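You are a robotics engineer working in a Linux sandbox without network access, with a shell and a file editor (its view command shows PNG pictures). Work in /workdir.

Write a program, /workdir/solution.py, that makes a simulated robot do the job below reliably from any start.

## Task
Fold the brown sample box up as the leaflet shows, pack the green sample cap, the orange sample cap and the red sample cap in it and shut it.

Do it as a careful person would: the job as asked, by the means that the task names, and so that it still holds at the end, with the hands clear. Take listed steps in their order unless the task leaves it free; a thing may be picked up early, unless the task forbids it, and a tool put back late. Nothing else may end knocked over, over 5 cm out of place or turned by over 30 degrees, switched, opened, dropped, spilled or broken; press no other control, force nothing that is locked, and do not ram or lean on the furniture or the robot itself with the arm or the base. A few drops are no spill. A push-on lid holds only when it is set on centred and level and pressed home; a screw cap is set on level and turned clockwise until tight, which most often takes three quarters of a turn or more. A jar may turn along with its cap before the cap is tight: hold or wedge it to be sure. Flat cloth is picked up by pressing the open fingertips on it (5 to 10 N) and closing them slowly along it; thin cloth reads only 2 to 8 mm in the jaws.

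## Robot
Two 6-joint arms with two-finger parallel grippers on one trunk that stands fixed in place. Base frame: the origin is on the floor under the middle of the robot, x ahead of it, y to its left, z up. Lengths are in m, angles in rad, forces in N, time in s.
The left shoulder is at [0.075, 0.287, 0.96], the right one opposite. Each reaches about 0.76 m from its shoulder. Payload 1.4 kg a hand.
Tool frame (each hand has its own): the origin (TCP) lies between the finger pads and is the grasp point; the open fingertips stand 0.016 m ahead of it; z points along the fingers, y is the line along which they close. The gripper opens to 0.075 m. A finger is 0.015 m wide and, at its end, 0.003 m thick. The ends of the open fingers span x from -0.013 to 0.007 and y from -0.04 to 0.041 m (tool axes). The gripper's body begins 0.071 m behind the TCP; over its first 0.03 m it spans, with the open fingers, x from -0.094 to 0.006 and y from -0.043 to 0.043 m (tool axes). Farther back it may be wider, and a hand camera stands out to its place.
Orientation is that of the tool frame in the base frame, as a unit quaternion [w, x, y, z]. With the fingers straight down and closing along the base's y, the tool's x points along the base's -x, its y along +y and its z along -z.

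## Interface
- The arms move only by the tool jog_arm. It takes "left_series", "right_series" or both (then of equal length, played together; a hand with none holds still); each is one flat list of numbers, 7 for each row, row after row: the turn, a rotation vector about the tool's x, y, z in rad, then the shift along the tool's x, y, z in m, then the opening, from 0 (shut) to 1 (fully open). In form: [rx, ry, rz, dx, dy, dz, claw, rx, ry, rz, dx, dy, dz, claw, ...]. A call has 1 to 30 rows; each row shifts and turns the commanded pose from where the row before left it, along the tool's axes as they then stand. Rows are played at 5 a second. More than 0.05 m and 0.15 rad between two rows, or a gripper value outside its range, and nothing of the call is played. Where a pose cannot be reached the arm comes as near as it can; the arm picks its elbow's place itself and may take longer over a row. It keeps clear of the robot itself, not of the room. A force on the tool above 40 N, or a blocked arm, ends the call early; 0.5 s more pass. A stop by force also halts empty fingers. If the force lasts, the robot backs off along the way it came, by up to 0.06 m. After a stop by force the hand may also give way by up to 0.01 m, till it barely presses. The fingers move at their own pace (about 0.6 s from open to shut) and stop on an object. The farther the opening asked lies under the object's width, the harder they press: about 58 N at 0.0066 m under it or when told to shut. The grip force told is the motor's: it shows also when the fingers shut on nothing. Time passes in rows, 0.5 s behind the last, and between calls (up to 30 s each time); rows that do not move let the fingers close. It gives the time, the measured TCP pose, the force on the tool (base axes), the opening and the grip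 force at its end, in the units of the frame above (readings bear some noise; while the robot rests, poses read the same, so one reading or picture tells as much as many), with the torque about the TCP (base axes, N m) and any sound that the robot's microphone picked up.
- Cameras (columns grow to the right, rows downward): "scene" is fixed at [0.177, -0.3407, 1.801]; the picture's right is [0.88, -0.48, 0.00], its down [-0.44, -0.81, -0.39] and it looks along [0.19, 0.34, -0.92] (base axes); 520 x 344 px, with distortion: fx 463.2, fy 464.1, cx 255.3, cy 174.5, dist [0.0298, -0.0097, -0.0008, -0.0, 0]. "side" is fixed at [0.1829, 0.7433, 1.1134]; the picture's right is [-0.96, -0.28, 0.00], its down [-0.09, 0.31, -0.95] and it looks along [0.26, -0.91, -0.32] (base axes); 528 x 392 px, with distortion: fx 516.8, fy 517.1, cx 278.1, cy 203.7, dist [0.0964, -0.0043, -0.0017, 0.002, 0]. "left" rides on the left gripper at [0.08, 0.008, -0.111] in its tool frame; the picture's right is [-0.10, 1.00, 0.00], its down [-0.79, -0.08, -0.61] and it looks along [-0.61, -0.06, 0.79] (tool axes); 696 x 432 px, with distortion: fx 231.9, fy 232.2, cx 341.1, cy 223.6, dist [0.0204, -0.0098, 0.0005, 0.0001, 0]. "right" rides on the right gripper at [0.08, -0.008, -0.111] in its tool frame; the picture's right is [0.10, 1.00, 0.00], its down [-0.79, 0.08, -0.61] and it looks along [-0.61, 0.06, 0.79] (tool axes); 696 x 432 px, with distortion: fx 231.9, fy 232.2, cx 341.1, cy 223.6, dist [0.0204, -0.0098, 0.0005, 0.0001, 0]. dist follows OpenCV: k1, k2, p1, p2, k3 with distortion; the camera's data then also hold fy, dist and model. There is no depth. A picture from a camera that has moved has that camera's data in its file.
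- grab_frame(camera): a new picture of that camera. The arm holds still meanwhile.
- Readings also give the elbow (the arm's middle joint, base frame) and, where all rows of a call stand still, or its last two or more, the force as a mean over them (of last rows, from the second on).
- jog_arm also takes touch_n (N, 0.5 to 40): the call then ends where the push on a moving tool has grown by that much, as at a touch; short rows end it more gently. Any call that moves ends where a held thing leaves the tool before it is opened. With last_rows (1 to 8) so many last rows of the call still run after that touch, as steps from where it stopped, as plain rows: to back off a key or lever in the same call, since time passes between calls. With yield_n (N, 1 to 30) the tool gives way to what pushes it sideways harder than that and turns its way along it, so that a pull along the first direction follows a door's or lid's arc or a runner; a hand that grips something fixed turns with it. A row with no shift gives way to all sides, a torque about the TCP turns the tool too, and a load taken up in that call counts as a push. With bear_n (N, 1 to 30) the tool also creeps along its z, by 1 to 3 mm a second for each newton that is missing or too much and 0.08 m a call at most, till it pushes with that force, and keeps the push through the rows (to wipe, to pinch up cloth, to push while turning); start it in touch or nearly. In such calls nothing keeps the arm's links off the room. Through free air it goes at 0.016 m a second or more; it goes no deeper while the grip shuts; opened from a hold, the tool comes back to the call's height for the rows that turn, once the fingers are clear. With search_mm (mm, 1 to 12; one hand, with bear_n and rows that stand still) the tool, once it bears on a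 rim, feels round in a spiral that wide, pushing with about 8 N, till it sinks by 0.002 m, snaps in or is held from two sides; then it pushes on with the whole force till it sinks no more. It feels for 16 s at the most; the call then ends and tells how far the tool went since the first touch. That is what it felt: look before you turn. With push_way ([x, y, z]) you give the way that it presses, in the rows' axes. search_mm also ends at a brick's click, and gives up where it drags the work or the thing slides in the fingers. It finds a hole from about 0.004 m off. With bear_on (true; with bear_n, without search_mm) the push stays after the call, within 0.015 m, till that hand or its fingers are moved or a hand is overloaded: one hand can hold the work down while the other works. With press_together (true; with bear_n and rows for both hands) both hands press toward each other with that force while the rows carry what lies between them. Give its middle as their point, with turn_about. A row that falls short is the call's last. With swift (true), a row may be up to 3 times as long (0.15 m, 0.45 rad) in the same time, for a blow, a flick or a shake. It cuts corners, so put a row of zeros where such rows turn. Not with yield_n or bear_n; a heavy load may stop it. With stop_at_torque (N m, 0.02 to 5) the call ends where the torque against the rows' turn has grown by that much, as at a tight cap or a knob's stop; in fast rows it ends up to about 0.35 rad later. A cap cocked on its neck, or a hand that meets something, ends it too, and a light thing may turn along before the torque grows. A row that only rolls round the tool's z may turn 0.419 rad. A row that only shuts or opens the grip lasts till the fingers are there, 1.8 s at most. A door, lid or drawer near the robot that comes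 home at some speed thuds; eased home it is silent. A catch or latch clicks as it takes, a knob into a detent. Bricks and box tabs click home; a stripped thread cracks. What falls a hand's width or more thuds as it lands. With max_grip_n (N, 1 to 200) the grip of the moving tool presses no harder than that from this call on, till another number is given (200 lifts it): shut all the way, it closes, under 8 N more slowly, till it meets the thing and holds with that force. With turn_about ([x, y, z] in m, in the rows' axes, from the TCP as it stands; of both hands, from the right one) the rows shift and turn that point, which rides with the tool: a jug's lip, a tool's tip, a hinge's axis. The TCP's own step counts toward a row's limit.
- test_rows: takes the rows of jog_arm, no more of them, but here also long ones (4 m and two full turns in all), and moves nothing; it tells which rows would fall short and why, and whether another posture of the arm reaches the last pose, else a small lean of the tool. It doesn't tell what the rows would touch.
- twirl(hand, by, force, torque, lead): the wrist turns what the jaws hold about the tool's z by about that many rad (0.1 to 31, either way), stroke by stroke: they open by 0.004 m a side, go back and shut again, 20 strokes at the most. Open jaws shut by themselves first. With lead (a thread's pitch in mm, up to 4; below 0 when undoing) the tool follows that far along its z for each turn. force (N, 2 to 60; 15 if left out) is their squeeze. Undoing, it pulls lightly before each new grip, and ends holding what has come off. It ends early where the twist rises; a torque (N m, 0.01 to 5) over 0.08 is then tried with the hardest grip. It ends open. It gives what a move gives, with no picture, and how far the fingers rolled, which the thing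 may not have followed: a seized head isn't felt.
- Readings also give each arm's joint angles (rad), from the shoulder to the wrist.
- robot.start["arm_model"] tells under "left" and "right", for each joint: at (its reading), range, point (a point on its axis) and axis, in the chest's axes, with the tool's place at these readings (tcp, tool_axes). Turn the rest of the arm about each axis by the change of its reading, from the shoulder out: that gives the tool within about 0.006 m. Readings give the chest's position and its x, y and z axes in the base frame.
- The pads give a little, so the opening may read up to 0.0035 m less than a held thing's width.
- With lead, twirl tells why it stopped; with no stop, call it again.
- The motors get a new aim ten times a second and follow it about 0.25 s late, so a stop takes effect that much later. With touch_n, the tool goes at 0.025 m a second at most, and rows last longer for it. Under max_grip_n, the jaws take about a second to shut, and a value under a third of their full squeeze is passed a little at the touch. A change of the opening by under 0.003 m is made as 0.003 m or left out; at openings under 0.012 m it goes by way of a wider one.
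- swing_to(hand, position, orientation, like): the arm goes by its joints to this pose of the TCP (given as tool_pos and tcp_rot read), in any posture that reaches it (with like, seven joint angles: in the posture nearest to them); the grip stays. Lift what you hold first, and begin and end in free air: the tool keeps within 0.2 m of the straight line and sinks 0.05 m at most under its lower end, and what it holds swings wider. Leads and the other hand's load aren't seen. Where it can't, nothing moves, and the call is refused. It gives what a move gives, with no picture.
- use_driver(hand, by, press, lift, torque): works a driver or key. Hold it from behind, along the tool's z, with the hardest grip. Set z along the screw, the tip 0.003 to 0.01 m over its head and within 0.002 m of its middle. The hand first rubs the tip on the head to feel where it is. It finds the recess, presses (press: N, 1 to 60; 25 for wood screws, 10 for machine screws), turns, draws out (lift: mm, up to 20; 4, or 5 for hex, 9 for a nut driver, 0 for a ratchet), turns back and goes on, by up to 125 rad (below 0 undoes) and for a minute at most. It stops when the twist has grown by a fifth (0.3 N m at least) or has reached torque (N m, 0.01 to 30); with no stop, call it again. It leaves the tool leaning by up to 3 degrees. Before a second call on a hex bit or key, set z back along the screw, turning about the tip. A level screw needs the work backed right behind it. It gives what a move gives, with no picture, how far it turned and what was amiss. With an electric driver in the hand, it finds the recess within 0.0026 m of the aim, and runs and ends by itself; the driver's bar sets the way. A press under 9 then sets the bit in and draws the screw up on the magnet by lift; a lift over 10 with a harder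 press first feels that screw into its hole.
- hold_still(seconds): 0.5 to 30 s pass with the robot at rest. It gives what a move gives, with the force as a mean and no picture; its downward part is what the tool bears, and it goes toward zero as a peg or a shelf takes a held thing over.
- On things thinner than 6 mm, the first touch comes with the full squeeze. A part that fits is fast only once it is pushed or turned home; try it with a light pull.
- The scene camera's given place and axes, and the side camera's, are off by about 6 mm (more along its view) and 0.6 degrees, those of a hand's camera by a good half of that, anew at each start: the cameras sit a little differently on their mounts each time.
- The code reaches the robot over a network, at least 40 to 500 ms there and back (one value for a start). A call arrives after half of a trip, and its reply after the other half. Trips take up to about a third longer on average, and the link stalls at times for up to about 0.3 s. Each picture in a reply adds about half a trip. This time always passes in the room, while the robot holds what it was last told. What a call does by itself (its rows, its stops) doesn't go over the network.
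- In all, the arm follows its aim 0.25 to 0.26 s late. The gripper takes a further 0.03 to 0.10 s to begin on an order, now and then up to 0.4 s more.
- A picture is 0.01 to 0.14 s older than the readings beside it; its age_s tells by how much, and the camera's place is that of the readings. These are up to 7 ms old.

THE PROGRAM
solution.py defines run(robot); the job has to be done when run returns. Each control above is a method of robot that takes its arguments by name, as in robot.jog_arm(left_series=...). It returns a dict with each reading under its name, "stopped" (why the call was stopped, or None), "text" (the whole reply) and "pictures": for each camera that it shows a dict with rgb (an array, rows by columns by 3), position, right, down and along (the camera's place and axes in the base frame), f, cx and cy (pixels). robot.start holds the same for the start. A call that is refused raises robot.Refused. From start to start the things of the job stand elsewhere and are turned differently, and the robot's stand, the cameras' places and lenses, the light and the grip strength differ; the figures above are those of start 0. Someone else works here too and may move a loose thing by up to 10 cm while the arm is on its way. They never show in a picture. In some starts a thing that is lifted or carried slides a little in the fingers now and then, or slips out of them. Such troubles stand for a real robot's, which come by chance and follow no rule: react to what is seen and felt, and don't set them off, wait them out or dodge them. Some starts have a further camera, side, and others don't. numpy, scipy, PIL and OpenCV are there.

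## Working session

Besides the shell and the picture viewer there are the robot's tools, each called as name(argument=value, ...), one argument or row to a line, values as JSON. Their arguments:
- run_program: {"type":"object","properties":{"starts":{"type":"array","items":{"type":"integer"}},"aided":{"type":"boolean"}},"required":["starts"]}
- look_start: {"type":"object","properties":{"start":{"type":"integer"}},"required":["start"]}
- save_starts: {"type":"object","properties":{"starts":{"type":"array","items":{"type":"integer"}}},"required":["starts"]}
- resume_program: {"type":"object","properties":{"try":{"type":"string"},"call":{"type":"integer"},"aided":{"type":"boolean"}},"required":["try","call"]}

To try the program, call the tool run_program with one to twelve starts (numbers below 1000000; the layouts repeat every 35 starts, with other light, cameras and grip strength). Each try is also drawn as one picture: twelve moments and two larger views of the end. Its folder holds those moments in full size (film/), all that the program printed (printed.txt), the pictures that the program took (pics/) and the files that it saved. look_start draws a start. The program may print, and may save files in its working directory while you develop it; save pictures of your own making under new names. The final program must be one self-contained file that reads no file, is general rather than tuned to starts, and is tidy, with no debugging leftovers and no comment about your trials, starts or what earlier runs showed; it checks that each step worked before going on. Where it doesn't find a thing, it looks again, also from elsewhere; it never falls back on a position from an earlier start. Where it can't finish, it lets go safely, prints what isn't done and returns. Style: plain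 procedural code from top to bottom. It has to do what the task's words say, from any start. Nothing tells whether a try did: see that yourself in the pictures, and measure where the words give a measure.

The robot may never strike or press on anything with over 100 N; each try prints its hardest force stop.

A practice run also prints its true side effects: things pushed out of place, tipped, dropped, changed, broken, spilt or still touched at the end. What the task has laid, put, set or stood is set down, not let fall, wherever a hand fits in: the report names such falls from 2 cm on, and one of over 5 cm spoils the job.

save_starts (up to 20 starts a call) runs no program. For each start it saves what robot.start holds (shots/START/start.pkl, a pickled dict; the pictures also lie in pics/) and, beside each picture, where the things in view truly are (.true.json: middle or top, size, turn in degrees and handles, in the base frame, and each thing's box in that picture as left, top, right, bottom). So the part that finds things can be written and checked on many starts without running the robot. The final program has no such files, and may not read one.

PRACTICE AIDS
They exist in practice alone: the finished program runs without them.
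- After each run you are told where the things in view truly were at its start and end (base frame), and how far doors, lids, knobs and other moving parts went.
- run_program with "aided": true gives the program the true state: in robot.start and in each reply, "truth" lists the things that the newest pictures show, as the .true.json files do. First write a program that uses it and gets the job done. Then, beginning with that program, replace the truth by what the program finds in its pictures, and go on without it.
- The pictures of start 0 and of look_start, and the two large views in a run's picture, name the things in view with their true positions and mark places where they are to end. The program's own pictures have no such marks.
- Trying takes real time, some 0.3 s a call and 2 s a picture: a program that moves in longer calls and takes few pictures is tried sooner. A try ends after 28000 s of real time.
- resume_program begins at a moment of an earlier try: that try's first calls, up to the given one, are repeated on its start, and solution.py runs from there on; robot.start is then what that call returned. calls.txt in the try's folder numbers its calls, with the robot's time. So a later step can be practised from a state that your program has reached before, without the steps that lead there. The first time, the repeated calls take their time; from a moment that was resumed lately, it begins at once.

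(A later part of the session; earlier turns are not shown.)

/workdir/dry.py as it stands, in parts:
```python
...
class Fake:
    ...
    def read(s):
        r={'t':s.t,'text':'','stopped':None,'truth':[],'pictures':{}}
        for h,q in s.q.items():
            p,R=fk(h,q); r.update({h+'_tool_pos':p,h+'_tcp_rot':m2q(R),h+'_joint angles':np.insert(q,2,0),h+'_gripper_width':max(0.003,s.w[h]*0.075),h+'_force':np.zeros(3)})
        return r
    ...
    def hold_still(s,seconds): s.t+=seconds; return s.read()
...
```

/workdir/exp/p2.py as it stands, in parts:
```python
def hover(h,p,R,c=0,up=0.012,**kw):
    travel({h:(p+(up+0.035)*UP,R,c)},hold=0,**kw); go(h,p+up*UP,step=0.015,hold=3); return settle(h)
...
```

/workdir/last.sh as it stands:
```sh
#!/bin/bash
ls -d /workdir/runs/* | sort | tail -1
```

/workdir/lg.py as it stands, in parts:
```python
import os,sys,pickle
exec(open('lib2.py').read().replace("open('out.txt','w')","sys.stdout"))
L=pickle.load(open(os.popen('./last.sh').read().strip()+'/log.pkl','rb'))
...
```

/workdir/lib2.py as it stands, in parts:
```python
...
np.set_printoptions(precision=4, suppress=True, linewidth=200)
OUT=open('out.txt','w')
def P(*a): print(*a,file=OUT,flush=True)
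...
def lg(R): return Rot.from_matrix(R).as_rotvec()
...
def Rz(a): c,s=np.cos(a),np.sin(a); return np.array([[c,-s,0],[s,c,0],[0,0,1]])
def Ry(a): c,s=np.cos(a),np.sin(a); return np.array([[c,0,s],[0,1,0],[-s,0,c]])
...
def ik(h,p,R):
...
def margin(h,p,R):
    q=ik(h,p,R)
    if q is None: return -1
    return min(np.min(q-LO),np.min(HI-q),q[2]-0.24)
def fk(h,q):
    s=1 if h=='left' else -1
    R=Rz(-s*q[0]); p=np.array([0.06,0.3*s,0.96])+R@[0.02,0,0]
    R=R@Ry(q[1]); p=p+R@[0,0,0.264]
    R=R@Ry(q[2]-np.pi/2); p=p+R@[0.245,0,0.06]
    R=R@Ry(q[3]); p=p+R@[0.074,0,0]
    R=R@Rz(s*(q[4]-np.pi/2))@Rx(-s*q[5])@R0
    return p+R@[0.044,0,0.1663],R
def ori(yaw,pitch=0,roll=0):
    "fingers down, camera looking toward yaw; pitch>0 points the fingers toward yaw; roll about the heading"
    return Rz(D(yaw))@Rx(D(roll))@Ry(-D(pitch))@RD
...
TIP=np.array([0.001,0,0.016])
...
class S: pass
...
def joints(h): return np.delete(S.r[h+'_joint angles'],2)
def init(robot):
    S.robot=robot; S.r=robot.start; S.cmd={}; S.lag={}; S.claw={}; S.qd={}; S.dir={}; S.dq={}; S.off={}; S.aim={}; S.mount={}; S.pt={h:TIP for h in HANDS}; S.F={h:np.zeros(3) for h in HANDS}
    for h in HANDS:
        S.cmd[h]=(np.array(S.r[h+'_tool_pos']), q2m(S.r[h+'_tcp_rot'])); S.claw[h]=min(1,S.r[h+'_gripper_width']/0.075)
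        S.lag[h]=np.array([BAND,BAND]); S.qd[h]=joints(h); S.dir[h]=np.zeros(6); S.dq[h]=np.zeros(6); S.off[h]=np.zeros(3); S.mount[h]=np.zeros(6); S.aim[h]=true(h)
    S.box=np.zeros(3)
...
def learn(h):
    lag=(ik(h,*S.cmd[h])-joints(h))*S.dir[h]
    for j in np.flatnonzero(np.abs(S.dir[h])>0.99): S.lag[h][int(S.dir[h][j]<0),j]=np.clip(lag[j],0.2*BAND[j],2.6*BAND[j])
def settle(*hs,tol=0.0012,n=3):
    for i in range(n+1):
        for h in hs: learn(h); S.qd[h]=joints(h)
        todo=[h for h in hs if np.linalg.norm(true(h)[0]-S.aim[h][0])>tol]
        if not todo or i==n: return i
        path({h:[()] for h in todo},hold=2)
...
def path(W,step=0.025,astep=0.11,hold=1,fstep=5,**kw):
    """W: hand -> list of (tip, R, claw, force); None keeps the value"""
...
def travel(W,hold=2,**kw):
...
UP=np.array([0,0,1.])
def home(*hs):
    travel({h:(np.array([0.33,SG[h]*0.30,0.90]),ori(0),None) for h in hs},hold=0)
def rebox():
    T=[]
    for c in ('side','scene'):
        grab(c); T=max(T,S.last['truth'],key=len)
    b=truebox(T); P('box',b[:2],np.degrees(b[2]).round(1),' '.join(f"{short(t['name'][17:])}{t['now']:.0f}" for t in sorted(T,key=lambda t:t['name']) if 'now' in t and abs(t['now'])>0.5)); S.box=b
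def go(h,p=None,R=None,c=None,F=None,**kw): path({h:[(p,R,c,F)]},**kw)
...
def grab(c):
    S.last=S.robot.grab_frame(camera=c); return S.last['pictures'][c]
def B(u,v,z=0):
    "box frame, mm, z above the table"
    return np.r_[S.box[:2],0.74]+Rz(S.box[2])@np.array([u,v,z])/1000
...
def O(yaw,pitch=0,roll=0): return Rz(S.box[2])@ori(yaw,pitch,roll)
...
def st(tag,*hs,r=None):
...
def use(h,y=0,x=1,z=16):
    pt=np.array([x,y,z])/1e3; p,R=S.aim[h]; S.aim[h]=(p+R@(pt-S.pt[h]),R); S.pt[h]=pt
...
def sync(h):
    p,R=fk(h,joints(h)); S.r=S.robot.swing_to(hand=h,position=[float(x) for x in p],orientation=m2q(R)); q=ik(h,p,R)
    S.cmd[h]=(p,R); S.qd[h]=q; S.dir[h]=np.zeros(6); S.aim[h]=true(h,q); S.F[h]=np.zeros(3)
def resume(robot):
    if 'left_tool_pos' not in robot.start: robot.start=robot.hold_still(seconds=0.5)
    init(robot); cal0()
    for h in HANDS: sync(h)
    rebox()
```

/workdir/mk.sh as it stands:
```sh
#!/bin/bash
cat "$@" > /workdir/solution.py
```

resume_program(
  try="016_start0",
  call=17,
  aided=true,
)

```text
start 0: the program ran to its end; ended at 82 s after 32 calls; force stops 1, the hardest at 40 N; side effects: sample pack is still touched; sample pack right side is still touched; picture: runs/019_start0/film.png
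truly, at the start (base frame, m): brown sample box middle [0.378, 0.014, 0.741], turned -88.0 degrees; sample cap middle [0.31, 0.229, 0.753], turned -104.0 degrees; brown sample box inside top [0.38, 0.014, 0.743], turned -88.0 degrees; sample cap middle [0.351, -0.22, 0.753], turned 77.0 degrees; sample cap middle [0.515, -0.219, 0.753], turned 14.0 degrees; brown sample box left front ear middle [0.285, 0.133, 0.741], turned to 0.0 degrees (shut 90.0, open 0.0); brown sample box wall top middle [0.267, 0.01, 0.741], turned to -0.0 degrees (shut 90.0, open 0.0); brown sample box inner wall middle [0.244, 0.009, 0.741], turned to 0.0 degrees (shut 90.0, open 0.0); brown sample box front wall middle [0.291, 0.011, 0.741], turned to -0.0 degrees (shut 90.0, open 0.0); brown sample box left side middle [0.374, 0.136, 0.741], turned to 0.0 degrees (shut 90.0, open 0.0); brown sample box right front ear middle [0.294, -0.111, 0.741], turned to 0.0 degrees (shut 90.0, open 0.0); brown sample box left back ear middle [0.46, 0.139, 0.741], turned to 0.0 degrees (shut 90.0, open 0.0); brown sample box back wall middle [0.465, 0.017, 0.741], turned to -0.0 degrees (shut 90.0, open 0.0); brown sample box right side middle [0.383, -0.108, 0.741], turned to 0.0 degrees (shut 90.0, open 0.0); brown sample box right back ear middle [0.469, -0.104, 0.741], turned to 0.0 degrees (shut 90.0, open 0.0); brown sample box left lid wing middle [0.546, 0.133, 0.741], turned to 0.0 degrees (shut 90.0, open 0.0)
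truly, at the end (base frame, m): brown sample box middle [0.371, 0.02, 0.742], turned -42.0 degrees; brown sample box inside top [0.372, 0.021, 0.743], turned -42.0 degrees; sample cap middle [0.459, -0.331, 0.753], turned 77.0 degrees; sample cap middle [0.515, -0.219, 0.753], turned 14.0 degrees; brown sample box right side middle [0.462, -0.062, 0.742], turned to 2.4 degrees (shut 90.0, open 0.0); brown sample box right front ear middle [0.402, -0.127, 0.742], turned to 0.1 degrees (shut 90.0, open 0.0); brown sample box front wall middle [0.312, -0.045, 0.742], turned to 0.1 degrees (shut 90.0, open 0.0); brown sample box back wall middle [0.429, 0.085, 0.742], turned to 0.0 degrees (shut 90.0, open 0.0); brown sample box left side middle [0.28, 0.102, 0.742], turned to 0.1 degrees (shut 90.0, open 0.0); brown sample box right back ear middle [0.519, 0.003, 0.743], turned to 0.2 degrees (shut 90.0, open 0.0); brown sample box wall top middle [0.297, -0.063, 0.742], turned to -0.0 degrees (shut 90.0, open 0.0); brown sample box inner wall middle [0.281, -0.08, 0.742], turned to -0.0 degrees (shut 90.0, open 0.0); brown sample box left front ear middle [0.221, 0.035, 0.742], turned to 0.2 degrees (shut 90.0, open 0.0); brown sample box left back ear middle [0.338, 0.166, 0.742], turned to 0.4 degrees (shut 90.0, open 0.0); brown sample box lid middle [0.484, 0.146, 0.742], turned to -0.0 degrees (shut 90.0, open 0.0); brown sample box right lid wing middle [0.569, 0.073, 0.742], turned to 0.1 degrees (shut 90.0, open 0.0)
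truly, parts that move: brown sample box left front ear turns from 90 (shut) to 0 (open) degrees: 0 at the start, 0 to 0.2 on the way, 0.2 at the end; brown sample box wall top turns from 90 (shut) to 0 (open) degrees: -0 at the start, -0 to -0 on the way, -0 at the end; brown sample box inner wall turns from 90 (shut) to 0 (open) degrees: 0 at the start, 0 to 0 on the way, -0 at the end; brown sample box front wall turns from 90 (shut) to 0 (open) degrees: -0 at the start, -0 to 0.2 on the way, 0.1 at the end; brown sample box left side turns from 90 (shut) to 0 (open) degrees: 0 at the start, 0 to 0.1 on the way, 0.1 at the end; brown sample box right front ear turns from 90 (shut) to 0 (open) degrees: 0 at the start, 0 to 0.1 on the way, 0.1 at the end; brown sample box left back ear turns from 90 (shut) to 0 (open) degrees: 0 at the start, 0 to 0.4 on the way, 0.4 at the end; brown sample box back wall turns from 90 (shut) to 0 (open) degrees: -0 at the start, -0 to -0 on the way, 0 at the end
```

```bash
cd /workdir && d=$(./last.sh); cat $d/out.txt; python3 - <<E
import cv2,numpy as np
I=[cv2.resize(cv2.imread('$d/a%d.png'%i)[160:230,270:410],None,fx=3,fy=3,interpolation=cv2.INTER_CUBIC) for i in range(9)]
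cv2.imwrite('v/m.png',np.vstack([np.hstack(I[i:i+3]) for i in (0,3,6)]))
E
```

```text
box [0.3822 0.0108] 50.8 
  !! 56.0 ['stopped in row 5 (left hand): the force on the tool passed its limit at 40 N (the readings are from after the stop); the commanded pose is now the measured one']
hold       t56 l[-1.  21.9  5.8] e[0. 0. 0.] r[0. 0. 0.] w0 F[-0.  0.  1.]  box[0. 0.] 0.1
hover3     t65 r[ -10.  -148.    11.9] e[ 0.   1.  -0.1] r[0.  0.1 0.1] w30 F[-0. -0.  0.]  box[0. 0.] 0.1
table      t67 r[ -14.1 -148.4   -0.6] e[-4.1  0.6 -0.6] r[-0.4  0.9 -0.1] w30 F[1. 0. 9.]  box[0. 0.] 0.1
edge2      t69 r[ -12.8 -145.7   -0.1] e[-2.8 -1.7 -0.1] r[-0.1  0.5 -0.2] w30 F[ 6. -1.  4.]  box[0. 0.] 0.1
edge4      t71 r[ -12.6 -144.6    0.6] e[-2.6 -0.6  0.6] r[ 0.   0.4 -0.3] w30 F[ 8. -3.  6.]  box[0. 0.] 0.1
edge6      t73 r[ -14.1 -143.7    0.6] e[-4.1  0.3  0.6] r[-0.1  0.7 -0.2] w30 F[ 5. -3.  5.]  box[0. 0.] 0.1
edge8      t75 r[ -15.4 -130.7    0.6] e[-5.4 13.3  0.6] r[0.5 2.6 0.2] w30 F[ 4. -3.  1.]  box[1. 8.] -1.0
z0         t76 r[ -14.2 -131.9    0.7] e[-4.2 12.1  0.7] r[ 0.7  2.4 -0. ] w30 F[6. 0. 0.]  box[ 1. 10.] -1.1
    [0.1]
z2         t78 r[ -15.3 -130.2    0.7] e[-5.3 13.8 -1.3] r[ 0.6  2.7 -0. ] w30 F[ 4. -1. -2.]  box[ 1. 10.] -1.1
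    [0.2]
z4         t80 r[ -16.7 -127.3    1.3] e[-6.7 16.7 -2.7] r[ 0.6  3.4 -0. ] w30 F[ 3. -1. -2.]  box[ 1. 13.] -1.8
    [0.6]
z7         t81 r[ -19.3 -125.6    2.6] e[-9.3 18.4 -4.4] r[ 0.4  4.2 -0. ] w30 F[ 2. -2. -2.] RS2 box[-0. 15.] -2.8
    [2.4]
```

View /workdir/v/m.png

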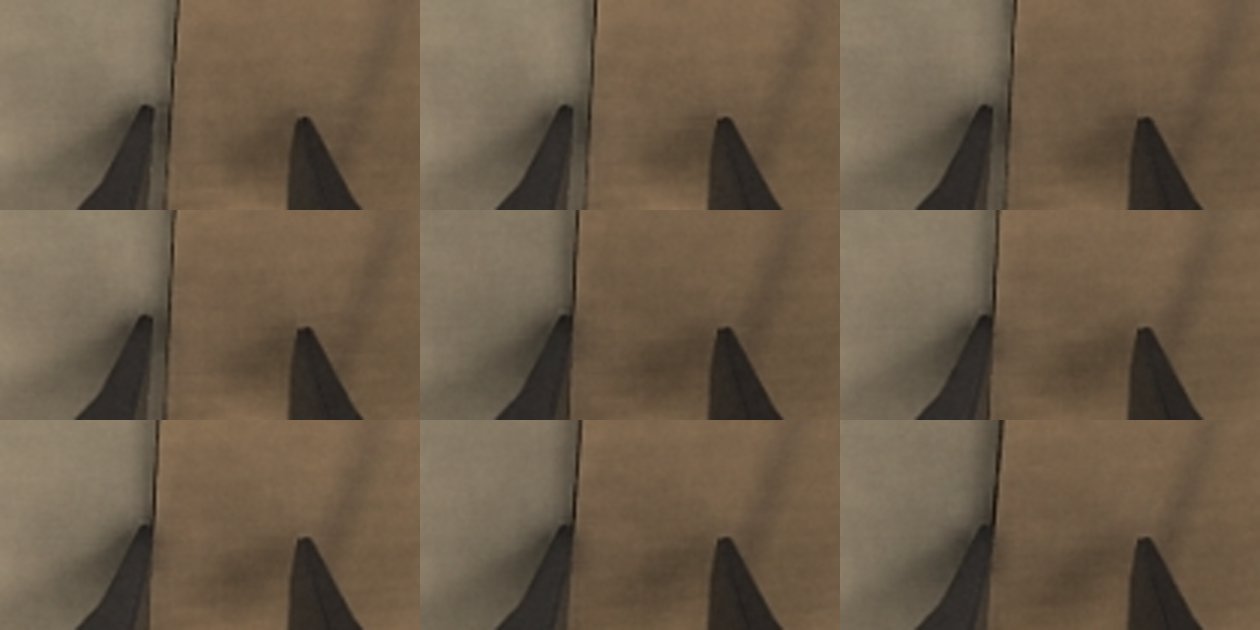

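```bash
cd /workdir && cat > exp/e17.py <<'E'
def snap(c,name):
    cv2.imwrite(name+'.png',grab(c)['rgb'][:,:,::-1])
def A(n='right side'):
    return [round(t['now'],1) for t in S.r['truth'] if t['name'][17:]==n][0]
def run(robot):
    resume(robot)
    h,s,u='right',-1,-20
    R=lambda r: O(0,12,s*r)
    for k,(grip,press,w) in enumerate(((10,14,68),(5,14,68),(18,14,68),(10,14,52))):
        vin=148-w
        use(h,-s*(w/2+1.5)); hover(h,B(u,s*vin,3),R(-4),c=w/75,max_grip_n=200)
        path({h:[(B(u,s*vin,3),),(None,None,None,-press*UP)]},hold=1,step=0.006,fstep=3); st('press',h); snap(h,f'a{k}0')
        go(h,c=0,hold=1,max_grip_n=grip); st(f'pinch{grip}',h); snap(h,f'a{k}1')
        w1=S.r[h+'_gripper_width']*1e3
        use(h,-s*(w1/2+1.5)); p=S.aim[h][0]
        out=[]
        for r in (0,3):
            go(h,p,R(r),hold=0); out.append((r,round(S.r['t'],1),A()))
        snap(h,f'a{k}2')
        for i in range(4):
            S.r=robot.hold_still(seconds=0.5+i); out.append((round(S.r['t'],1),A(),round(S.r[h+'_gripper_width']*1e3,1)))
        P(out); st('end',h)
        go(h,c=w/75,hold=1,max_grip_n=200)
        path({h:[(p,None,None,0),(p+0.04*UP,R(0))]},fstep=10,hold=0); rebox()
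E
./mk.sh lib2.py exp/p2.py exp/e17.py
```

```text
(no output)
```

resume_program(
  try="016_start0",
  call=17,
  aided=true,
)

```text
start 0: the program ran to its end; ended at 194 s after 82 calls; force stops 0; side effects: none; picture: runs/020_start0/film.png
truly, at the start (base frame, m): brown sample box middle [0.378, 0.014, 0.741], turned -88.0 degrees; sample cap middle [0.31, 0.229, 0.753], turned -104.0 degrees; brown sample box inside top [0.38, 0.014, 0.743], turned -88.0 degrees; sample cap middle [0.351, -0.22, 0.753], turned 77.0 degrees; sample cap middle [0.515, -0.219, 0.753], turned 14.0 degrees; brown sample box left front ear middle [0.285, 0.133, 0.741], turned to 0.0 degrees (shut 90.0, open 0.0); brown sample box wall top middle [0.267, 0.01, 0.741], turned to -0.0 degrees (shut 90.0, open 0.0); brown sample box inner wall middle [0.244, 0.009, 0.741], turned to 0.0 degrees (shut 90.0, open 0.0); brown sample box front wall middle [0.291, 0.011, 0.741], turned to -0.0 degrees (shut 90.0, open 0.0); brown sample box left side middle [0.374, 0.136, 0.741], turned to 0.0 degrees (shut 90.0, open 0.0); brown sample box right front ear middle [0.294, -0.111, 0.741], turned to 0.0 degrees (shut 90.0, open 0.0); brown sample box left back ear middle [0.46, 0.139, 0.741], turned to 0.0 degrees (shut 90.0, open 0.0); brown sample box back wall middle [0.465, 0.017, 0.741], turned to -0.0 degrees (shut 90.0, open 0.0); brown sample box right side middle [0.383, -0.108, 0.741], turned to 0.0 degrees (shut 90.0, open 0.0); brown sample box right back ear middle [0.469, -0.104, 0.741], turned to 0.0 degrees (shut 90.0, open 0.0); brown sample box left lid wing middle [0.546, 0.133, 0.741], turned to 0.0 degrees (shut 90.0, open 0.0)
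truly, at the end (base frame, m): brown sample box middle [0.382, 0.014, 0.741], turned -40.0 degrees; sample cap middle [0.248, 0.419, 0.753], turned -133.0 degrees; brown sample box inside top [0.383, 0.015, 0.743], turned -40.0 degrees; sample cap middle [0.459, -0.331, 0.753], turned 77.0 degrees; sample cap middle [0.515, -0.219, 0.753], turned 14.0 degrees; brown sample box right side middle [0.475, -0.065, 0.742], turned to 0.4 degrees (shut 90.0, open 0.0); brown sample box right front ear middle [0.417, -0.133, 0.742], turned to 0.1 degrees (shut 90.0, open 0.0); brown sample box right back ear middle [0.531, 0.001, 0.742], turned to 0.2 degrees (shut 90.0, open 0.0); brown sample box front wall middle [0.326, -0.053, 0.742], turned to 0.0 degrees (shut 90.0, open 0.0); brown sample box wall top middle [0.31, -0.071, 0.742], turned to -0.0 degrees (shut 90.0, open 0.0); brown sample box inner wall middle [0.295, -0.089, 0.742], turned to -0.0 degrees (shut 90.0, open 0.0); brown sample box back wall middle [0.439, 0.08, 0.742], turned to 0.0 degrees (shut 90.0, open 0.0); brown sample box right lid wing middle [0.579, 0.072, 0.742], turned to 0.1 degrees (shut 90.0, open 0.0); brown sample box left lid wing middle [0.408, 0.217, 0.742], turned to 0.0 degrees (shut 90.0, open 0.0); brown sample box left back ear middle [0.346, 0.159, 0.742], turned to 0.3 degrees (shut 90.0, open 0.0); brown sample box lid middle [0.492, 0.143, 0.742], turned to -0.0 degrees (shut 90.0, open 0.0)
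truly, parts that move: brown sample box left front ear turns from 90 (shut) to 0 (open) degrees: 0 at the start, 0 to 0 on the way, 0 at the end; brown sample box wall top turns from 90 (shut) to 0 (open) degrees: -0 at the start, -0 to -0 on the way, -0 at the end; brown sample box inner wall turns from 90 (shut) to 0 (open) degrees: 0 at the start, 0 to 0 on the way, -0 at the end; brown sample box front wall turns from 90 (shut) to 0 (open) degrees: -0 at the start, -0 to 0.1 on the way, 0 at the end; brown sample box left side turns from 90 (shut) to 0 (open) degrees: 0 at the start, 0 to 0 on the way, -0 at the end; brown sample box right front ear turns from 90 (shut) to 0 (open) degrees: 0 at the start, 0 to 0.1 on the way, 0.1 at the end; brown sample box left back ear turns from 90 (shut) to 0 (open) degrees: 0 at the start, 0 to 0.4 on the way, 0.3 at the end; brown sample box back wall turns from 90 (shut) to 0 (open) degrees: -0 at the start, -0 to -0 on the way, 0 at the end
```

```bash
cd /workdir && d=$(./last.sh); cat $d/out.txt; python3 - <<E
import cv2,numpy as np
I=[[cv2.resize(cv2.imread('$d/a%d%d.png'%(k,i))[170:220,265:415],None,fx=2.8,fy=2.8,interpolation=cv2.INTER_CUBIC) for i in range(3)] for k in range(4)]
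cv2.imwrite('v/m.png',np.vstack([np.hstack(r) for r in I]))
E
```

```text
box [0.3822 0.0108] 50.8 
press      t58 r[-20.5 -80.6   2.2] e[-0.5 -0.6 -0.8] r[-0.9 -0.7  0.2] w67 F[-3.  2. 17.]  box[-0.  0.] 0.1
pinch10    t65 r[-20.  -81.1   1.3] e[-0.  -1.1 -1.7] r[-1.  -0.8  0.1] w60 F[-2. -0. 18.]  box[-0. -3.] 0.2
[(0, 66.7, 2.7), (3, 67.8, 6.8), (69.8, 7.5, 55.8), (72.1, 7.6, 55.8), (75.5, 7.7, 55.8), (79.9, 7.8, 55.4)]
end        t80 r[-19.1 -84.    2.1] e[ 0.9 -0.2 -0.6] r[ 0.6 -0.4 -0.1] w55 F[ 2.  0. 13.] RS8 box[ 0. -2.] 0.0
box [0.3831 0.0093] 50.8 
press      t95 r[-19.5 -82.6   2.2] e[ 0.5 -2.6 -0.8] r[-0.8 -0.9  0.1] w67 F[-2.  1. 17.]  box[0. 0.] 0.0
pinch5     t102 r[-19.4 -81.6   1.8] e[ 0.6 -1.6 -1.2] r[-0.8 -0.9  0.1] w60 F[-1.  1. 17.]  box[ 0. -2.] 0.2
[(0, 103.4, 3.2), (3, 105.1, 6.4), (107.0, 6.4, 54.4), (109.4, 6.5, 54.4), (112.8, 6.6, 54.4), (117.2, 6.7, 54.4)]
end        t117 r[-18.8 -84.4   1.5] e[ 1.2 -0.2 -1.2] r[ 0.5 -0.4  0. ] w54 F[ 3.  1. 12.] RS7 box[ 0. -2.] 0.0
box [0.3841 0.0083] 50.8 
press      t132 r[-24.8 -80.4   1.7] e[-4.8 -0.4 -1.3] r[-1.7 -0.1 -0. ] w68 F[-2.  2. 20.]  box[0. 0.] 0.0
pinch18    t139 r[-24.1 -81.8   1.7] e[-4.1 -1.8 -1.3] r[-1.6 -0.2 -0.3] w56 F[-1. -0. 18.]  box[ 0. -2.] 0.2
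[(0, 141.7, 4.8), (3, 143.4, 7.3), (145.5, 7.5, 32.3), (147.9, 7.5, 32.3), (151.3, 7.5, 32.3), (155.7, 7.6, 32.0)]
end        t156 r[-22.1 -95.5   2.1] e[-2.1 -9.7 -0.5] r[-1.  -1.1 -0.9] w32 F[ 3.  0. 12.] RS8 box[1. 0.] -0.3
box [0.3808 0.0156] 49.2 
press      t168 r[-22.4 -96.4   1.9] e[-2.4 -0.4 -1.1] r[-0.5  0.1 -0.1] w52 F[-3.  1. 17.]  box[0. 0.] 0.0
pinch10    t175 r[-21.8 -98.2   1.5] e[-1.8 -2.2 -1.5] r[-0.4 -0.1 -0.2] w42 F[-2. -0. 17.]  box[-0. -2.] 0.3
[(0, 176.2, 2.2), (3, 177.3, 5.5), (179.4, 5.7, 41.5), (181.8, 5.8, 41.5), (185.2, 5.9, 41.5), (189.5, 6.0, 41.5)]
end        t190 r[ -21.2 -100.9    1.7] e[-1.2  0.2 -1. ] r[ 0.6  0.7 -0. ] w42 F[ 3.  1. 12.] RS6 box[-0. -3.] 0.2
box [0.382  0.0137] 49.6 
```

View /workdir/v/m.png

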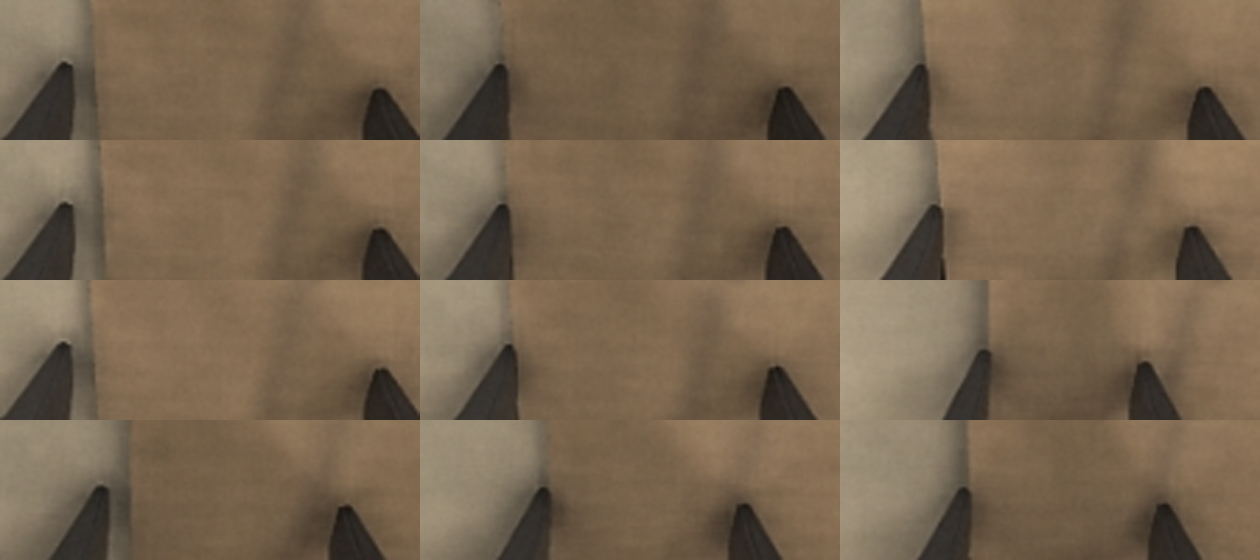

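```bash
cd /workdir && cat > exp/e17.py <<'E'
def snap(c,name):
    cv2.imwrite(name+'.png',grab(c)['rgb'][:,:,::-1])
def A(n='right side'):
    return [round(t['now'],1) for t in S.r['truth'] if t['name'][17:]==n][0]
def run(robot):
    resume(robot)
    for k,(h,s,u,pit,grip,press,w) in enumerate((('right',-1,-20,12,5,16,68),('left',1,25,0,7,16,68))):
        R=lambda r: O(0,pit,s*r)
        vin=148-w
        use(h,-s*(w/2+1.5)); hover(h,B(u,s*vin,3),R(-4),c=w/75,max_grip_n=200)
        path({h:[(B(u,s*vin,3),),(None,None,None,-press*UP)]},hold=1,step=0.006,fstep=3); st('press',h)
        go(h,c=0,hold=1,max_grip_n=grip); st(f'pinch{grip}',h)
        w1=S.r[h+'_gripper_width']*1e3
        use(h,-s*(w1/2+1.5)); p=S.aim[h][0]
        for i,r in enumerate((3,8,13,18,24,30)):
            go(h,p,R(r),hold=0,astep=0.04); st(f'r{r}',h); snap(h,f'a{k}{i}')
        go(h,c=w/75,hold=1,max_grip_n=200)
        path({h:[(p,None,None,0),(p+0.05*UP,R(10))]},fstep=10,hold=0); home(h); rebox()
E
./mk.sh lib2.py exp/p2.py exp/e17.py; python3 dry.py 0.382 0.011 51
```

```text
Traceback (most recent call last):
  File "/workdir/dry.py", line 45, in <module>
    try: G['run'](F); st('end'); print('dry ok',round(F.t))
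         ~~~~~~~~^^^
  File "<string>", line 225, in run
  File "<string>", line 211, in snap
TypeError: 'NoneType' object is not subscriptable
```

resume_program(
  try="016_start0",
  call=17,
  aided=true,
)

```text
start 0: the program ran to its end; ended at 124 s after 51 calls; force stops 0; side effects: none; picture: runs/021_start0/film.png
truly, at the start (base frame, m): brown sample box middle [0.378, 0.014, 0.741], turned -88.0 degrees; sample cap middle [0.31, 0.229, 0.753], turned -104.0 degrees; brown sample box inside top [0.38, 0.014, 0.743], turned -88.0 degrees; sample cap middle [0.351, -0.22, 0.753], turned 77.0 degrees; sample cap middle [0.515, -0.219, 0.753], turned 14.0 degrees; brown sample box left front ear middle [0.285, 0.133, 0.741], turned to 0.0 degrees (shut 90.0, open 0.0); brown sample box wall top middle [0.267, 0.01, 0.741], turned to -0.0 degrees (shut 90.0, open 0.0); brown sample box inner wall middle [0.244, 0.009, 0.741], turned to 0.0 degrees (shut 90.0, open 0.0); brown sample box front wall middle [0.291, 0.011, 0.741], turned to -0.0 degrees (shut 90.0, open 0.0); brown sample box left side middle [0.374, 0.136, 0.741], turned to 0.0 degrees (shut 90.0, open 0.0); brown sample box right front ear middle [0.294, -0.111, 0.741], turned to 0.0 degrees (shut 90.0, open 0.0); brown sample box left back ear middle [0.46, 0.139, 0.741], turned to 0.0 degrees (shut 90.0, open 0.0); brown sample box back wall middle [0.465, 0.017, 0.741], turned to -0.0 degrees (shut 90.0, open 0.0); brown sample box right side middle [0.383, -0.108, 0.741], turned to 0.0 degrees (shut 90.0, open 0.0); brown sample box right back ear middle [0.469, -0.104, 0.741], turned to 0.0 degrees (shut 90.0, open 0.0); brown sample box left lid wing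 middle [0.546, 0.133, 0.741], turned to 0.0 degrees (shut 90.0, open 0.0)
truly, at the end (base frame, m): brown sample box middle [0.39, 0.004, 0.742], turned -38.0 degrees; sample cap middle [0.248, 0.419, 0.753], turned -133.0 degrees; brown sample box inside top [0.391, 0.006, 0.743], turned -38.0 degrees; sample cap middle [0.459, -0.331, 0.753], turned 77.0 degrees; sample cap middle [0.515, -0.219, 0.753], turned 14.0 degrees; brown sample box left lid wing middle [0.407, 0.209, 0.742], turned to 0.0 degrees (shut 90.0, open 0.0); brown sample box left back ear middle [0.347, 0.148, 0.743], turned to 0.4 degrees (shut 90.0, open 0.0); brown sample box right front ear middle [0.431, -0.141, 0.742], turned to 0.1 degrees (shut 90.0, open 0.0); brown sample box inner wall middle [0.307, -0.102, 0.742], turned to -0.0 degrees (shut 90.0, open 0.0); brown sample box wall top middle [0.321, -0.083, 0.742], turned to -0.0 degrees (shut 90.0, open 0.0); brown sample box lid flap middle [0.542, 0.199, 0.741], turned to 0.0 degrees (shut 90.0, open 0.0); brown sample box lid middle [0.494, 0.138, 0.742], turned to -0.0 degrees (shut 90.0, open 0.0); brown sample box left side middle [0.293, 0.08, 0.743], turned to 3.3 degrees (shut 90.0, open 0.0); brown sample box front wall middle [0.336, -0.064, 0.742], turned to 0.1 degrees (shut 90.0, open 0.0); brown sample box back wall middle [0.443, 0.073, 0.742], turned to 0.0 degrees (shut 90.0, open 0.0); leaflet middle [0.504, 0.6, 0.873], turned -90.0 degrees
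truly, parts that move: brown sample box left front ear turns from 90 (shut) to 0 (open) degrees: 0 at the start, 0 to 0.2 on the way, 0.2 at the end; brown sample box wall top turns from 90 (shut) to 0 (open) degrees: -0 at the start, -0 to -0 on the way, -0 at the end; brown sample box inner wall turns from 90 (shut) to 0 (open) degrees: 0 at the start, 0 to 0 on the way, -0 at the end; brown sample box front wall turns from 90 (shut) to 0 (open) degrees: -0 at the start, -0 to 0.1 on the way, 0.1 at the end; brown sample box left side turns from 90 (shut) to 0 (open) degrees: 0 at the start, 0 to 19.4 on the way, 3.3 at the end; brown sample box right front ear turns from 90 (shut) to 0 (open) degrees: 0 at the start, 0 to 0.1 on the way, 0.1 at the end; brown sample box left back ear turns from 90 (shut) to 0 (open) degrees: 0 at the start, 0 to 0.4 on the way, 0.4 at the end; brown sample box back wall turns from 90 (shut) to 0 (open) degrees: -0 at the start, -0 to 0.2 on the way, 0 at the end
```

```bash
cd /workdir && d=$(./last.sh); cat $d/out.txt; python3 - <<E
import cv2,numpy as np
I=[cv2.resize(cv2.imread('$d/a%d%d.png'%(k,i))[170:220,265:415],None,fx=2.8,fy=2.8,interpolation=cv2.INTER_CUBIC) for k in range(2) for i in range(6)]
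cv2.imwrite('v/m.png',np.vstack([np.hstack(I[i:i+3]) for i in range(0,12,3)]))
E
```

```text
box [0.3822 0.0108] 50.8 
press      t58 r[-19.7 -81.2   1.4] e[ 0.3 -1.2 -1.6] r[-0.8 -0.8  0.1] w67 F[-4.  2. 18.]  box[-0.  0.] 0.1
pinch5     t64 r[-18.8 -81.7   1.9] e[ 1.2 -1.7 -1.1] r[-0.7 -1.1  0.1] w60 F[-3.  0. 20.]  box[-0. -3.] 0.3
r3         t66 r[-18.6 -83.4   2. ] e[ 1.4  0.5 -0.7] r[1.6 0.4 0.3] w60 F[ 3.  1. 14.] RS7 box[ 0. -3.] 0.3
r8         t69 r[-18.6 -79.    1.6] e[ 1.4  4.9 -1.1] r[ 1.2  0.4 -0. ] w47 F[ 0.  2. 14.]  box[ 0. -5.] 0.2
r13        t71 r[-19.8 -71.3  -2.8] e[ 0.2 12.5 -5.5] r[1.6 1.7 0.4] w10 F[ 0.  4. 13.]  box[ -1. -11.] 0.7
r18        t73 r[-20.1 -70.9  -5.7] e[-0.1 13.  -8.4] r[1.7 1.9 0.7] w0 F[ 2.  3. 12.]  box[ -2. -15.] 1.4
r24        t75 r[-20.4 -71.   -8.6] e[ -0.4  12.9 -11.4] r[2.2 1.8 0.7] w0 F[ 2.  4. 10.]  box[ -2. -15.] 1.4
r30        t78 r[-19.2 -69.8 -10.1] e[  0.8  14.1 -12.8] r[3.6 2.7 0.6] w0 F[-0.  1.  9.]  box[ -2. -15.] 1.4
box [0.3906 0.002 ] 51.5 
press      t97 l[25.4 84.2  3. ] e[ 0.4  4.2 -0. ] r[ 0.9  0.4 -0.1] w68 F[ 1.  1. 22.]  box[0. 0.] 0.0
pinch7     t103 l[25.2 89.5  1.6] e[ 0.2  9.5 -1.4] r[ 1.6  1.5 -0.2] w50 F[ 0.  1. 23.]  box[0. 3.] -0.1
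r3         t104 l[25.2 96.5  1.4] e[ 0.2  7.5 -0.9] r[ 0.6  1.1 -0.2] w47 F[-3.  4. 18.] LS8 box[0. 3.] 0.1
r8         t106 l[25.5 94.8  2.1] e[ 0.5  5.9 -0.3] r[ 0.4  0.9 -0.1] w47 F[-3.  3. 17.] LS14 box[0. 3.] 0.1
r13        t108 l[25.1 94.8  1.9] e[ 0.1  5.9 -0.5] r[ 0.3  1.1 -0.2] w47 F[-2.  4. 17.] LS19 box[0. 3.] 0.1
r18        t111 l[27.1 84.8 -2.6] e[ 2.1 -4.2 -5. ] r[-0.4 -0.7  0.4] w13 F[-2.  2. 14.] LS3 box[2. 5.] 0.2
r24        t113 l[29.5 67.4 -3.4] e[  4.5 -21.6  -5.7] r[-2.9 -4.1  0.9] w0 F[-4.  3.  2.] LS3 box[2. 9.] 0.5
r30        t116 l[29.3 65.1 -5.6] e[  4.3 -23.8  -8. ] r[-3.7 -4.8  0.9] w0 F[-5.  4.  3.] LS3 box[2. 6.] 0.5
box [0.39   0.0044] 52.0 LS3
```

View /workdir/v/m.png

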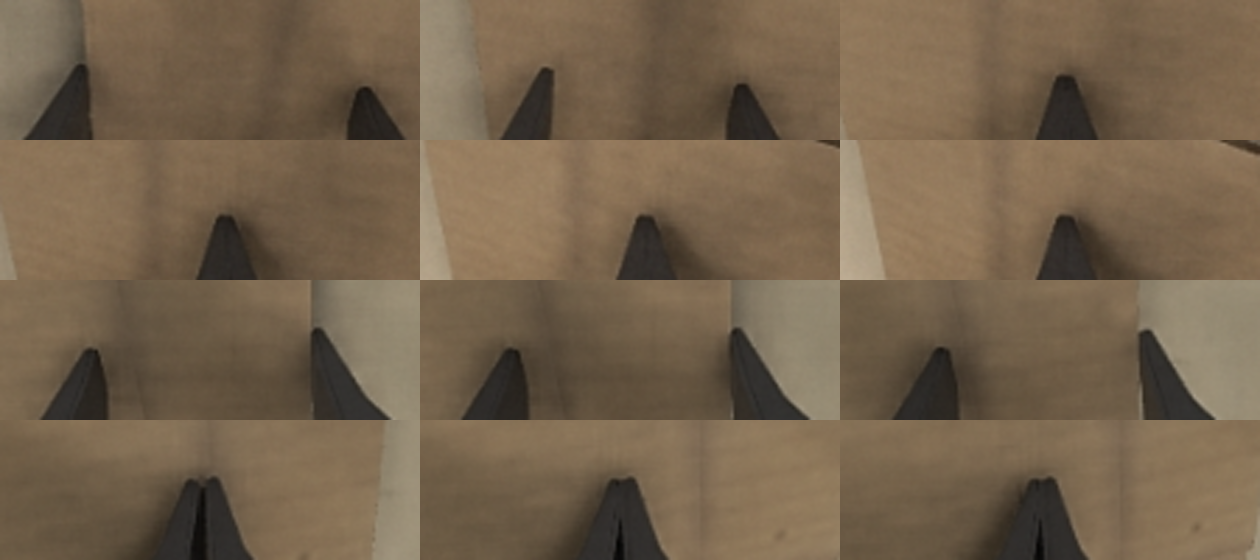

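```bash
cd /workdir
cat > exp/e18.py <<'E'
def run(robot):
    init(robot); rng=np.random.default_rng(0); res=[]
    def probe(h,p,R):
        p=p-R@TIP
        if margin(h,p,R)<0.08: return False
        p0,Ra=S.cmd[h]; rows=[]
        for pp,RR in ((p+[0.05,0,0.12] if mode==0 else p+[-0.03,0.15,0.06],R),(p,R)):
            rows+=[*lg(Ra.T@RR),*(Ra.T@(pp-p0)),0.0]; p0,Ra=pp,RR
        t=robot.test_rows(**{h+'_series':[float(x) for x in rows]})['text']
        res.append((mode,ik(h,p,R),joints('right'),t)); return True
    mode=0; travel({'left':(np.array([0.33,0.25,0.9]),ori(0),0),'right':(np.array([0.33,-0.4,0.9]),ori(0),0)}); sync('left')
    while len(res)<350:
        probe('left',np.array([rng.uniform(0.17,0.33),rng.uniform(-0.1,0.3),rng.uniform(0.74,0.8)]),ori(rng.uniform(-120,80),rng.uniform(-15,45),rng.uniform(-35,35)))
    mode=1
    for k,R in enumerate((ori(40,15),ori(-20,0,20),ori(100,10,-15))):
        travel({'right':(np.array([0.38,-0.02,0.77]),R,0)})
        while len(res)<350+100*(k+1):
            probe('left',np.array([rng.uniform(0.3,0.48),rng.uniform(0.02,0.18),rng.uniform(0.74,0.8)]),ori(rng.uniform(-120,80),rng.uniform(-10,35),rng.uniform(-30,30)))
    pickle.dump(res,open('probe.pkl','wb')); P(res[0][3]); P(res[1][3])
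E
./mk.sh lib2.py exp/e18.py
```

```text
(no output)
```

run_program(
  starts=[0],
  aided=true,
)

```text
start 0: the program ran to its end; ended at 275 s after 655 calls; force stops 0; side effects: none; picture: runs/022_start0/film.png
truly, at the start (base frame, m): brown sample box middle [0.378, 0.014, 0.741], turned -88.0 degrees; sample cap middle [0.31, 0.229, 0.753], turned -104.0 degrees; brown sample box inside top [0.38, 0.014, 0.743], turned -88.0 degrees; sample cap middle [0.351, -0.22, 0.753], turned 77.0 degrees; sample cap middle [0.515, -0.219, 0.753], turned 14.0 degrees; brown sample box left front ear middle [0.285, 0.133, 0.741], turned to 0.0 degrees (shut 90.0, open 0.0); brown sample box wall top middle [0.267, 0.01, 0.741], turned to -0.0 degrees (shut 90.0, open 0.0); brown sample box inner wall middle [0.244, 0.009, 0.741], turned to 0.0 degrees (shut 90.0, open 0.0); brown sample box front wall middle [0.291, 0.011, 0.741], turned to -0.0 degrees (shut 90.0, open 0.0); brown sample box left side middle [0.374, 0.136, 0.741], turned to 0.0 degrees (shut 90.0, open 0.0); brown sample box right front ear middle [0.294, -0.111, 0.741], turned to 0.0 degrees (shut 90.0, open 0.0); brown sample box left back ear middle [0.46, 0.139, 0.741], turned to 0.0 degrees (shut 90.0, open 0.0); brown sample box back wall middle [0.465, 0.017, 0.741], turned to -0.0 degrees (shut 90.0, open 0.0); brown sample box right side middle [0.383, -0.108, 0.741], turned to 0.0 degrees (shut 90.0, open 0.0); brown sample box right back ear middle [0.469, -0.104, 0.741], turned to 0.0 degrees (shut 90.0, open 0.0); brown sample box left lid wing middle [0.546, 0.133, 0.741], turned to 0.0 degrees (shut 90.0, open 0.0)
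truly, at the end (base frame, m): brown sample box middle [0.378, 0.014, 0.741], turned -88.0 degrees; sample cap middle [0.31, 0.229, 0.753], turned -104.0 degrees; brown sample box inside top [0.38, 0.014, 0.743], turned -88.0 degrees; sample cap middle [0.351, -0.22, 0.753], turned 77.0 degrees; sample cap middle [0.515, -0.219, 0.753], turned 14.0 degrees; brown sample box front wall middle [0.291, 0.011, 0.741], turned to -0.0 degrees (shut 90.0, open 0.0); brown sample box right side middle [0.383, -0.108, 0.741], turned to 0.0 degrees (shut 90.0, open 0.0); brown sample box back wall middle [0.465, 0.017, 0.741], turned to -0.0 degrees (shut 90.0, open 0.0); brown sample box wall top middle [0.267, 0.01, 0.741], turned to -0.0 degrees (shut 90.0, open 0.0); brown sample box right front ear middle [0.294, -0.111, 0.741], turned to 0.0 degrees (shut 90.0, open 0.0); brown sample box inner wall middle [0.244, 0.009, 0.741], turned to 0.0 degrees (shut 90.0, open 0.0); brown sample box right back ear middle [0.469, -0.104, 0.741], turned to 0.0 degrees (shut 90.0, open 0.0); brown sample box left side middle [0.374, 0.136, 0.741], turned to 0.0 degrees (shut 90.0, open 0.0); brown sample box left front ear middle [0.285, 0.133, 0.741], turned to 0.0 degrees (shut 90.0, open 0.0); brown sample box left back ear middle [0.46, 0.139, 0.741], turned to 0.0 degrees (shut 90.0, open 0.0); brown sample box lid middle [0.547, 0.02, 0.741], turned to -0.0 degrees (shut 90.0, open 0.0)
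truly, parts that move: brown sample box left front ear turns from 90 (shut) to 0 (open) degrees: 0 at the start, 0 to 0 on the way, 0 at the end; brown sample box wall top turns from 90 (shut) to 0 (open) degrees: -0 at the start, -0 to -0 on the way, -0 at the end; brown sample box inner wall turns from 90 (shut) to 0 (open) degrees: 0 at the start, 0 to 0 on the way, 0 at the end; brown sample box front wall turns from 90 (shut) to 0 (open) degrees: -0 at the start, -0 to -0 on the way, -0 at the end; brown sample box left side turns from 90 (shut) to 0 (open) degrees: 0 at the start, 0 to 0 on the way, 0 at the end; brown sample box right front ear turns from 90 (shut) to 0 (open) degrees: 0 at the start, 0 to 0 on the way, 0 at the end; brown sample box left back ear turns from 90 (shut) to 0 (open) degrees: 0 at the start, 0 to 0 on the way, 0 at the end; brown sample box back wall turns from 90 (shut) to 0 (open) degrees: -0 at the start, -0 to -0 on the way, -0 at the end
```

```bash
cd /workdir && d=$(./last.sh); cut -c1-400 $d/out.txt; cp $d/probe.pkl .; python3 - <<'E'
import pickle,re,collections
r=pickle.load(open('probe.pkl','rb'))
c=collections.Counter((m,re.sub(r'[-0-9.]+','#',t)[:260]) for m,q,q2,t in r)
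for k,v in c.most_common(8): print(v,k)
E
```

```text
every row is in reach
every row is in reach
211 (0, 'every row is in reach')
193 (1, 'every row is in reach')
88 (0, "left hand would fall short: row # (row #: the arm would meet the robot's body; short by # m and # rad; no clear posture reaches the last pose from here; it does with the tool turned by [#, #, #] rad about the base axes)")
83 (1, 'left hand would fall short: row # (row #: the arm would meet the other arm; short by # m and # rad; no clear posture reaches the last pose from here; it does with the tool turned by [#, #, #] rad about the base axes)')
22 (0, 'left hand would fall short: row # (row #: joint # at its end (# is at the shoulder); short by # m and # rad; another posture of the arm reaches the last pose)')
16 (0, "left hand would fall short: row # (row #: the arm would meet the robot's body; short by # m and # rad; no clear posture reaches the last pose from here)")
14 (1, 'left hand would fall short: row # (row #: the arm would meet the other arm; short by # m and # rad; no clear posture reaches the last pose from here)')
10 (0, 'left hand would fall short: row #, # (row #: joint # at its end (# is at the shoulder); short by # m and # rad; another posture of the arm reaches the last pose)')
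```

```bash
cd /workdir && cat > t.py <<'E'
import sys,pickle,re
exec(open('lib2.py').read().replace("open('out.txt','w')","sys.stdout"))
from scipy.optimize import minimize
r=pickle.load(open('probe.pkl','rb'))
def pts(h,q):
    p,R=fk(h,q); s=SG[h]; A=Rz(-s*q[0]); e=np.array([0.06,0.3*s,0.96])+A@[0.02,0,0]+A@Ry(q[1])@[0,0,0.264]; j4=e+A@Ry(q[1]+q[2]-np.pi/2)@[0.245,0,0.06]
    T=lambda *l:p+R@np.array(l)/1e3
    return {'tip':T(0,0,0),'fing':T(-20,0,-45),'back':T(-80,0,-86),'front':T(-10,0,-86),'cam':T(80,0,-111),'m6':T(-44,0,-120),'j5':T(-44,0,-166),'j4':j4,'fore':0.7*j4+0.3*e}
for mode,key in ((0,"robot's body"),(1,'other arm')):
    data=[(q,q2,key in t) for m,q,q2,t in r if m==mode and (key in t or 'every row' in t)]
    y=np.array([d[2] for d in data]); A=np.array([list(pts('left',d[0]).values()) for d in data]); names=list(pts('left',data[0][0]))
    if mode==0:
        def sd(x):
            xb,zt,zb,yb=x[:4]; rad=x[4:]
            d=np.linalg.norm(np.stack([np.maximum(A[...,0]-xb,0),np.maximum(np.abs(A[...,1])-yb,0),np.maximum(np.maximum(A[...,2]-zt,zb-A[...,2]),0)],-1),axis=-1)
            return (d-rad).min(1)
        x0=np.array([0.14,0.89,0.7,0.36,0.01,0.025,0.035,0.035,0.035,0.04,0.045,0.045,0.04]); w=np.r_[1,1,0.1,0.2,np.ones(9)*2]
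    else:
        Bp=np.array([list(pts('right',d[1]).values()) for d in data]); dd=np.linalg.norm(A[:,:,None]-Bp[:,None],axis=-1)
        def sd(x): return (dd-x[:,None]-x).min((1,2))
        x0=np.array([0.01,0.025,0.035,0.035,0.035,0.04,0.045,0.045,0.04]); w=np.ones(9)*2
    f=lambda x:np.logaddexp(0,sd(x)*(2*y-1)/0.003).sum()+300*np.sum((w*(x-x0))**2)
    x=minimize(f,x0,method='Powell').x; s=sd(x)
    print(names,np.round(x*1e3)); print('hit max',np.round(np.sort(s[y])[-8:]*1e3),'free min',np.round(np.sort(s[~y])[:8]*1e3))
E
python3 t.py
```

```text
['tip', 'fing', 'back', 'front', 'cam', 'm6', 'j5', 'j4', 'fore'] [154. 842. 700. 373.  10.  44.  51.  35.  28.  40.  45.  45.  40.]
hit max [-2. -0.  0.  1.  4.  9. 11. 24.] free min [-4. -4. -4. -3. -2. -1.  1.  1.]
['tip', 'fing', 'back', 'front', 'cam', 'm6', 'j5', 'j4', 'fore'] [ 10.  25.  23.  22. -17.  54.  67.  45.  40.]
hit max [-3. -2. -2. -2.  3.  3.  5. 18.] free min [-6. -2. -1. -1. -1. -0.  3.  4.]
```

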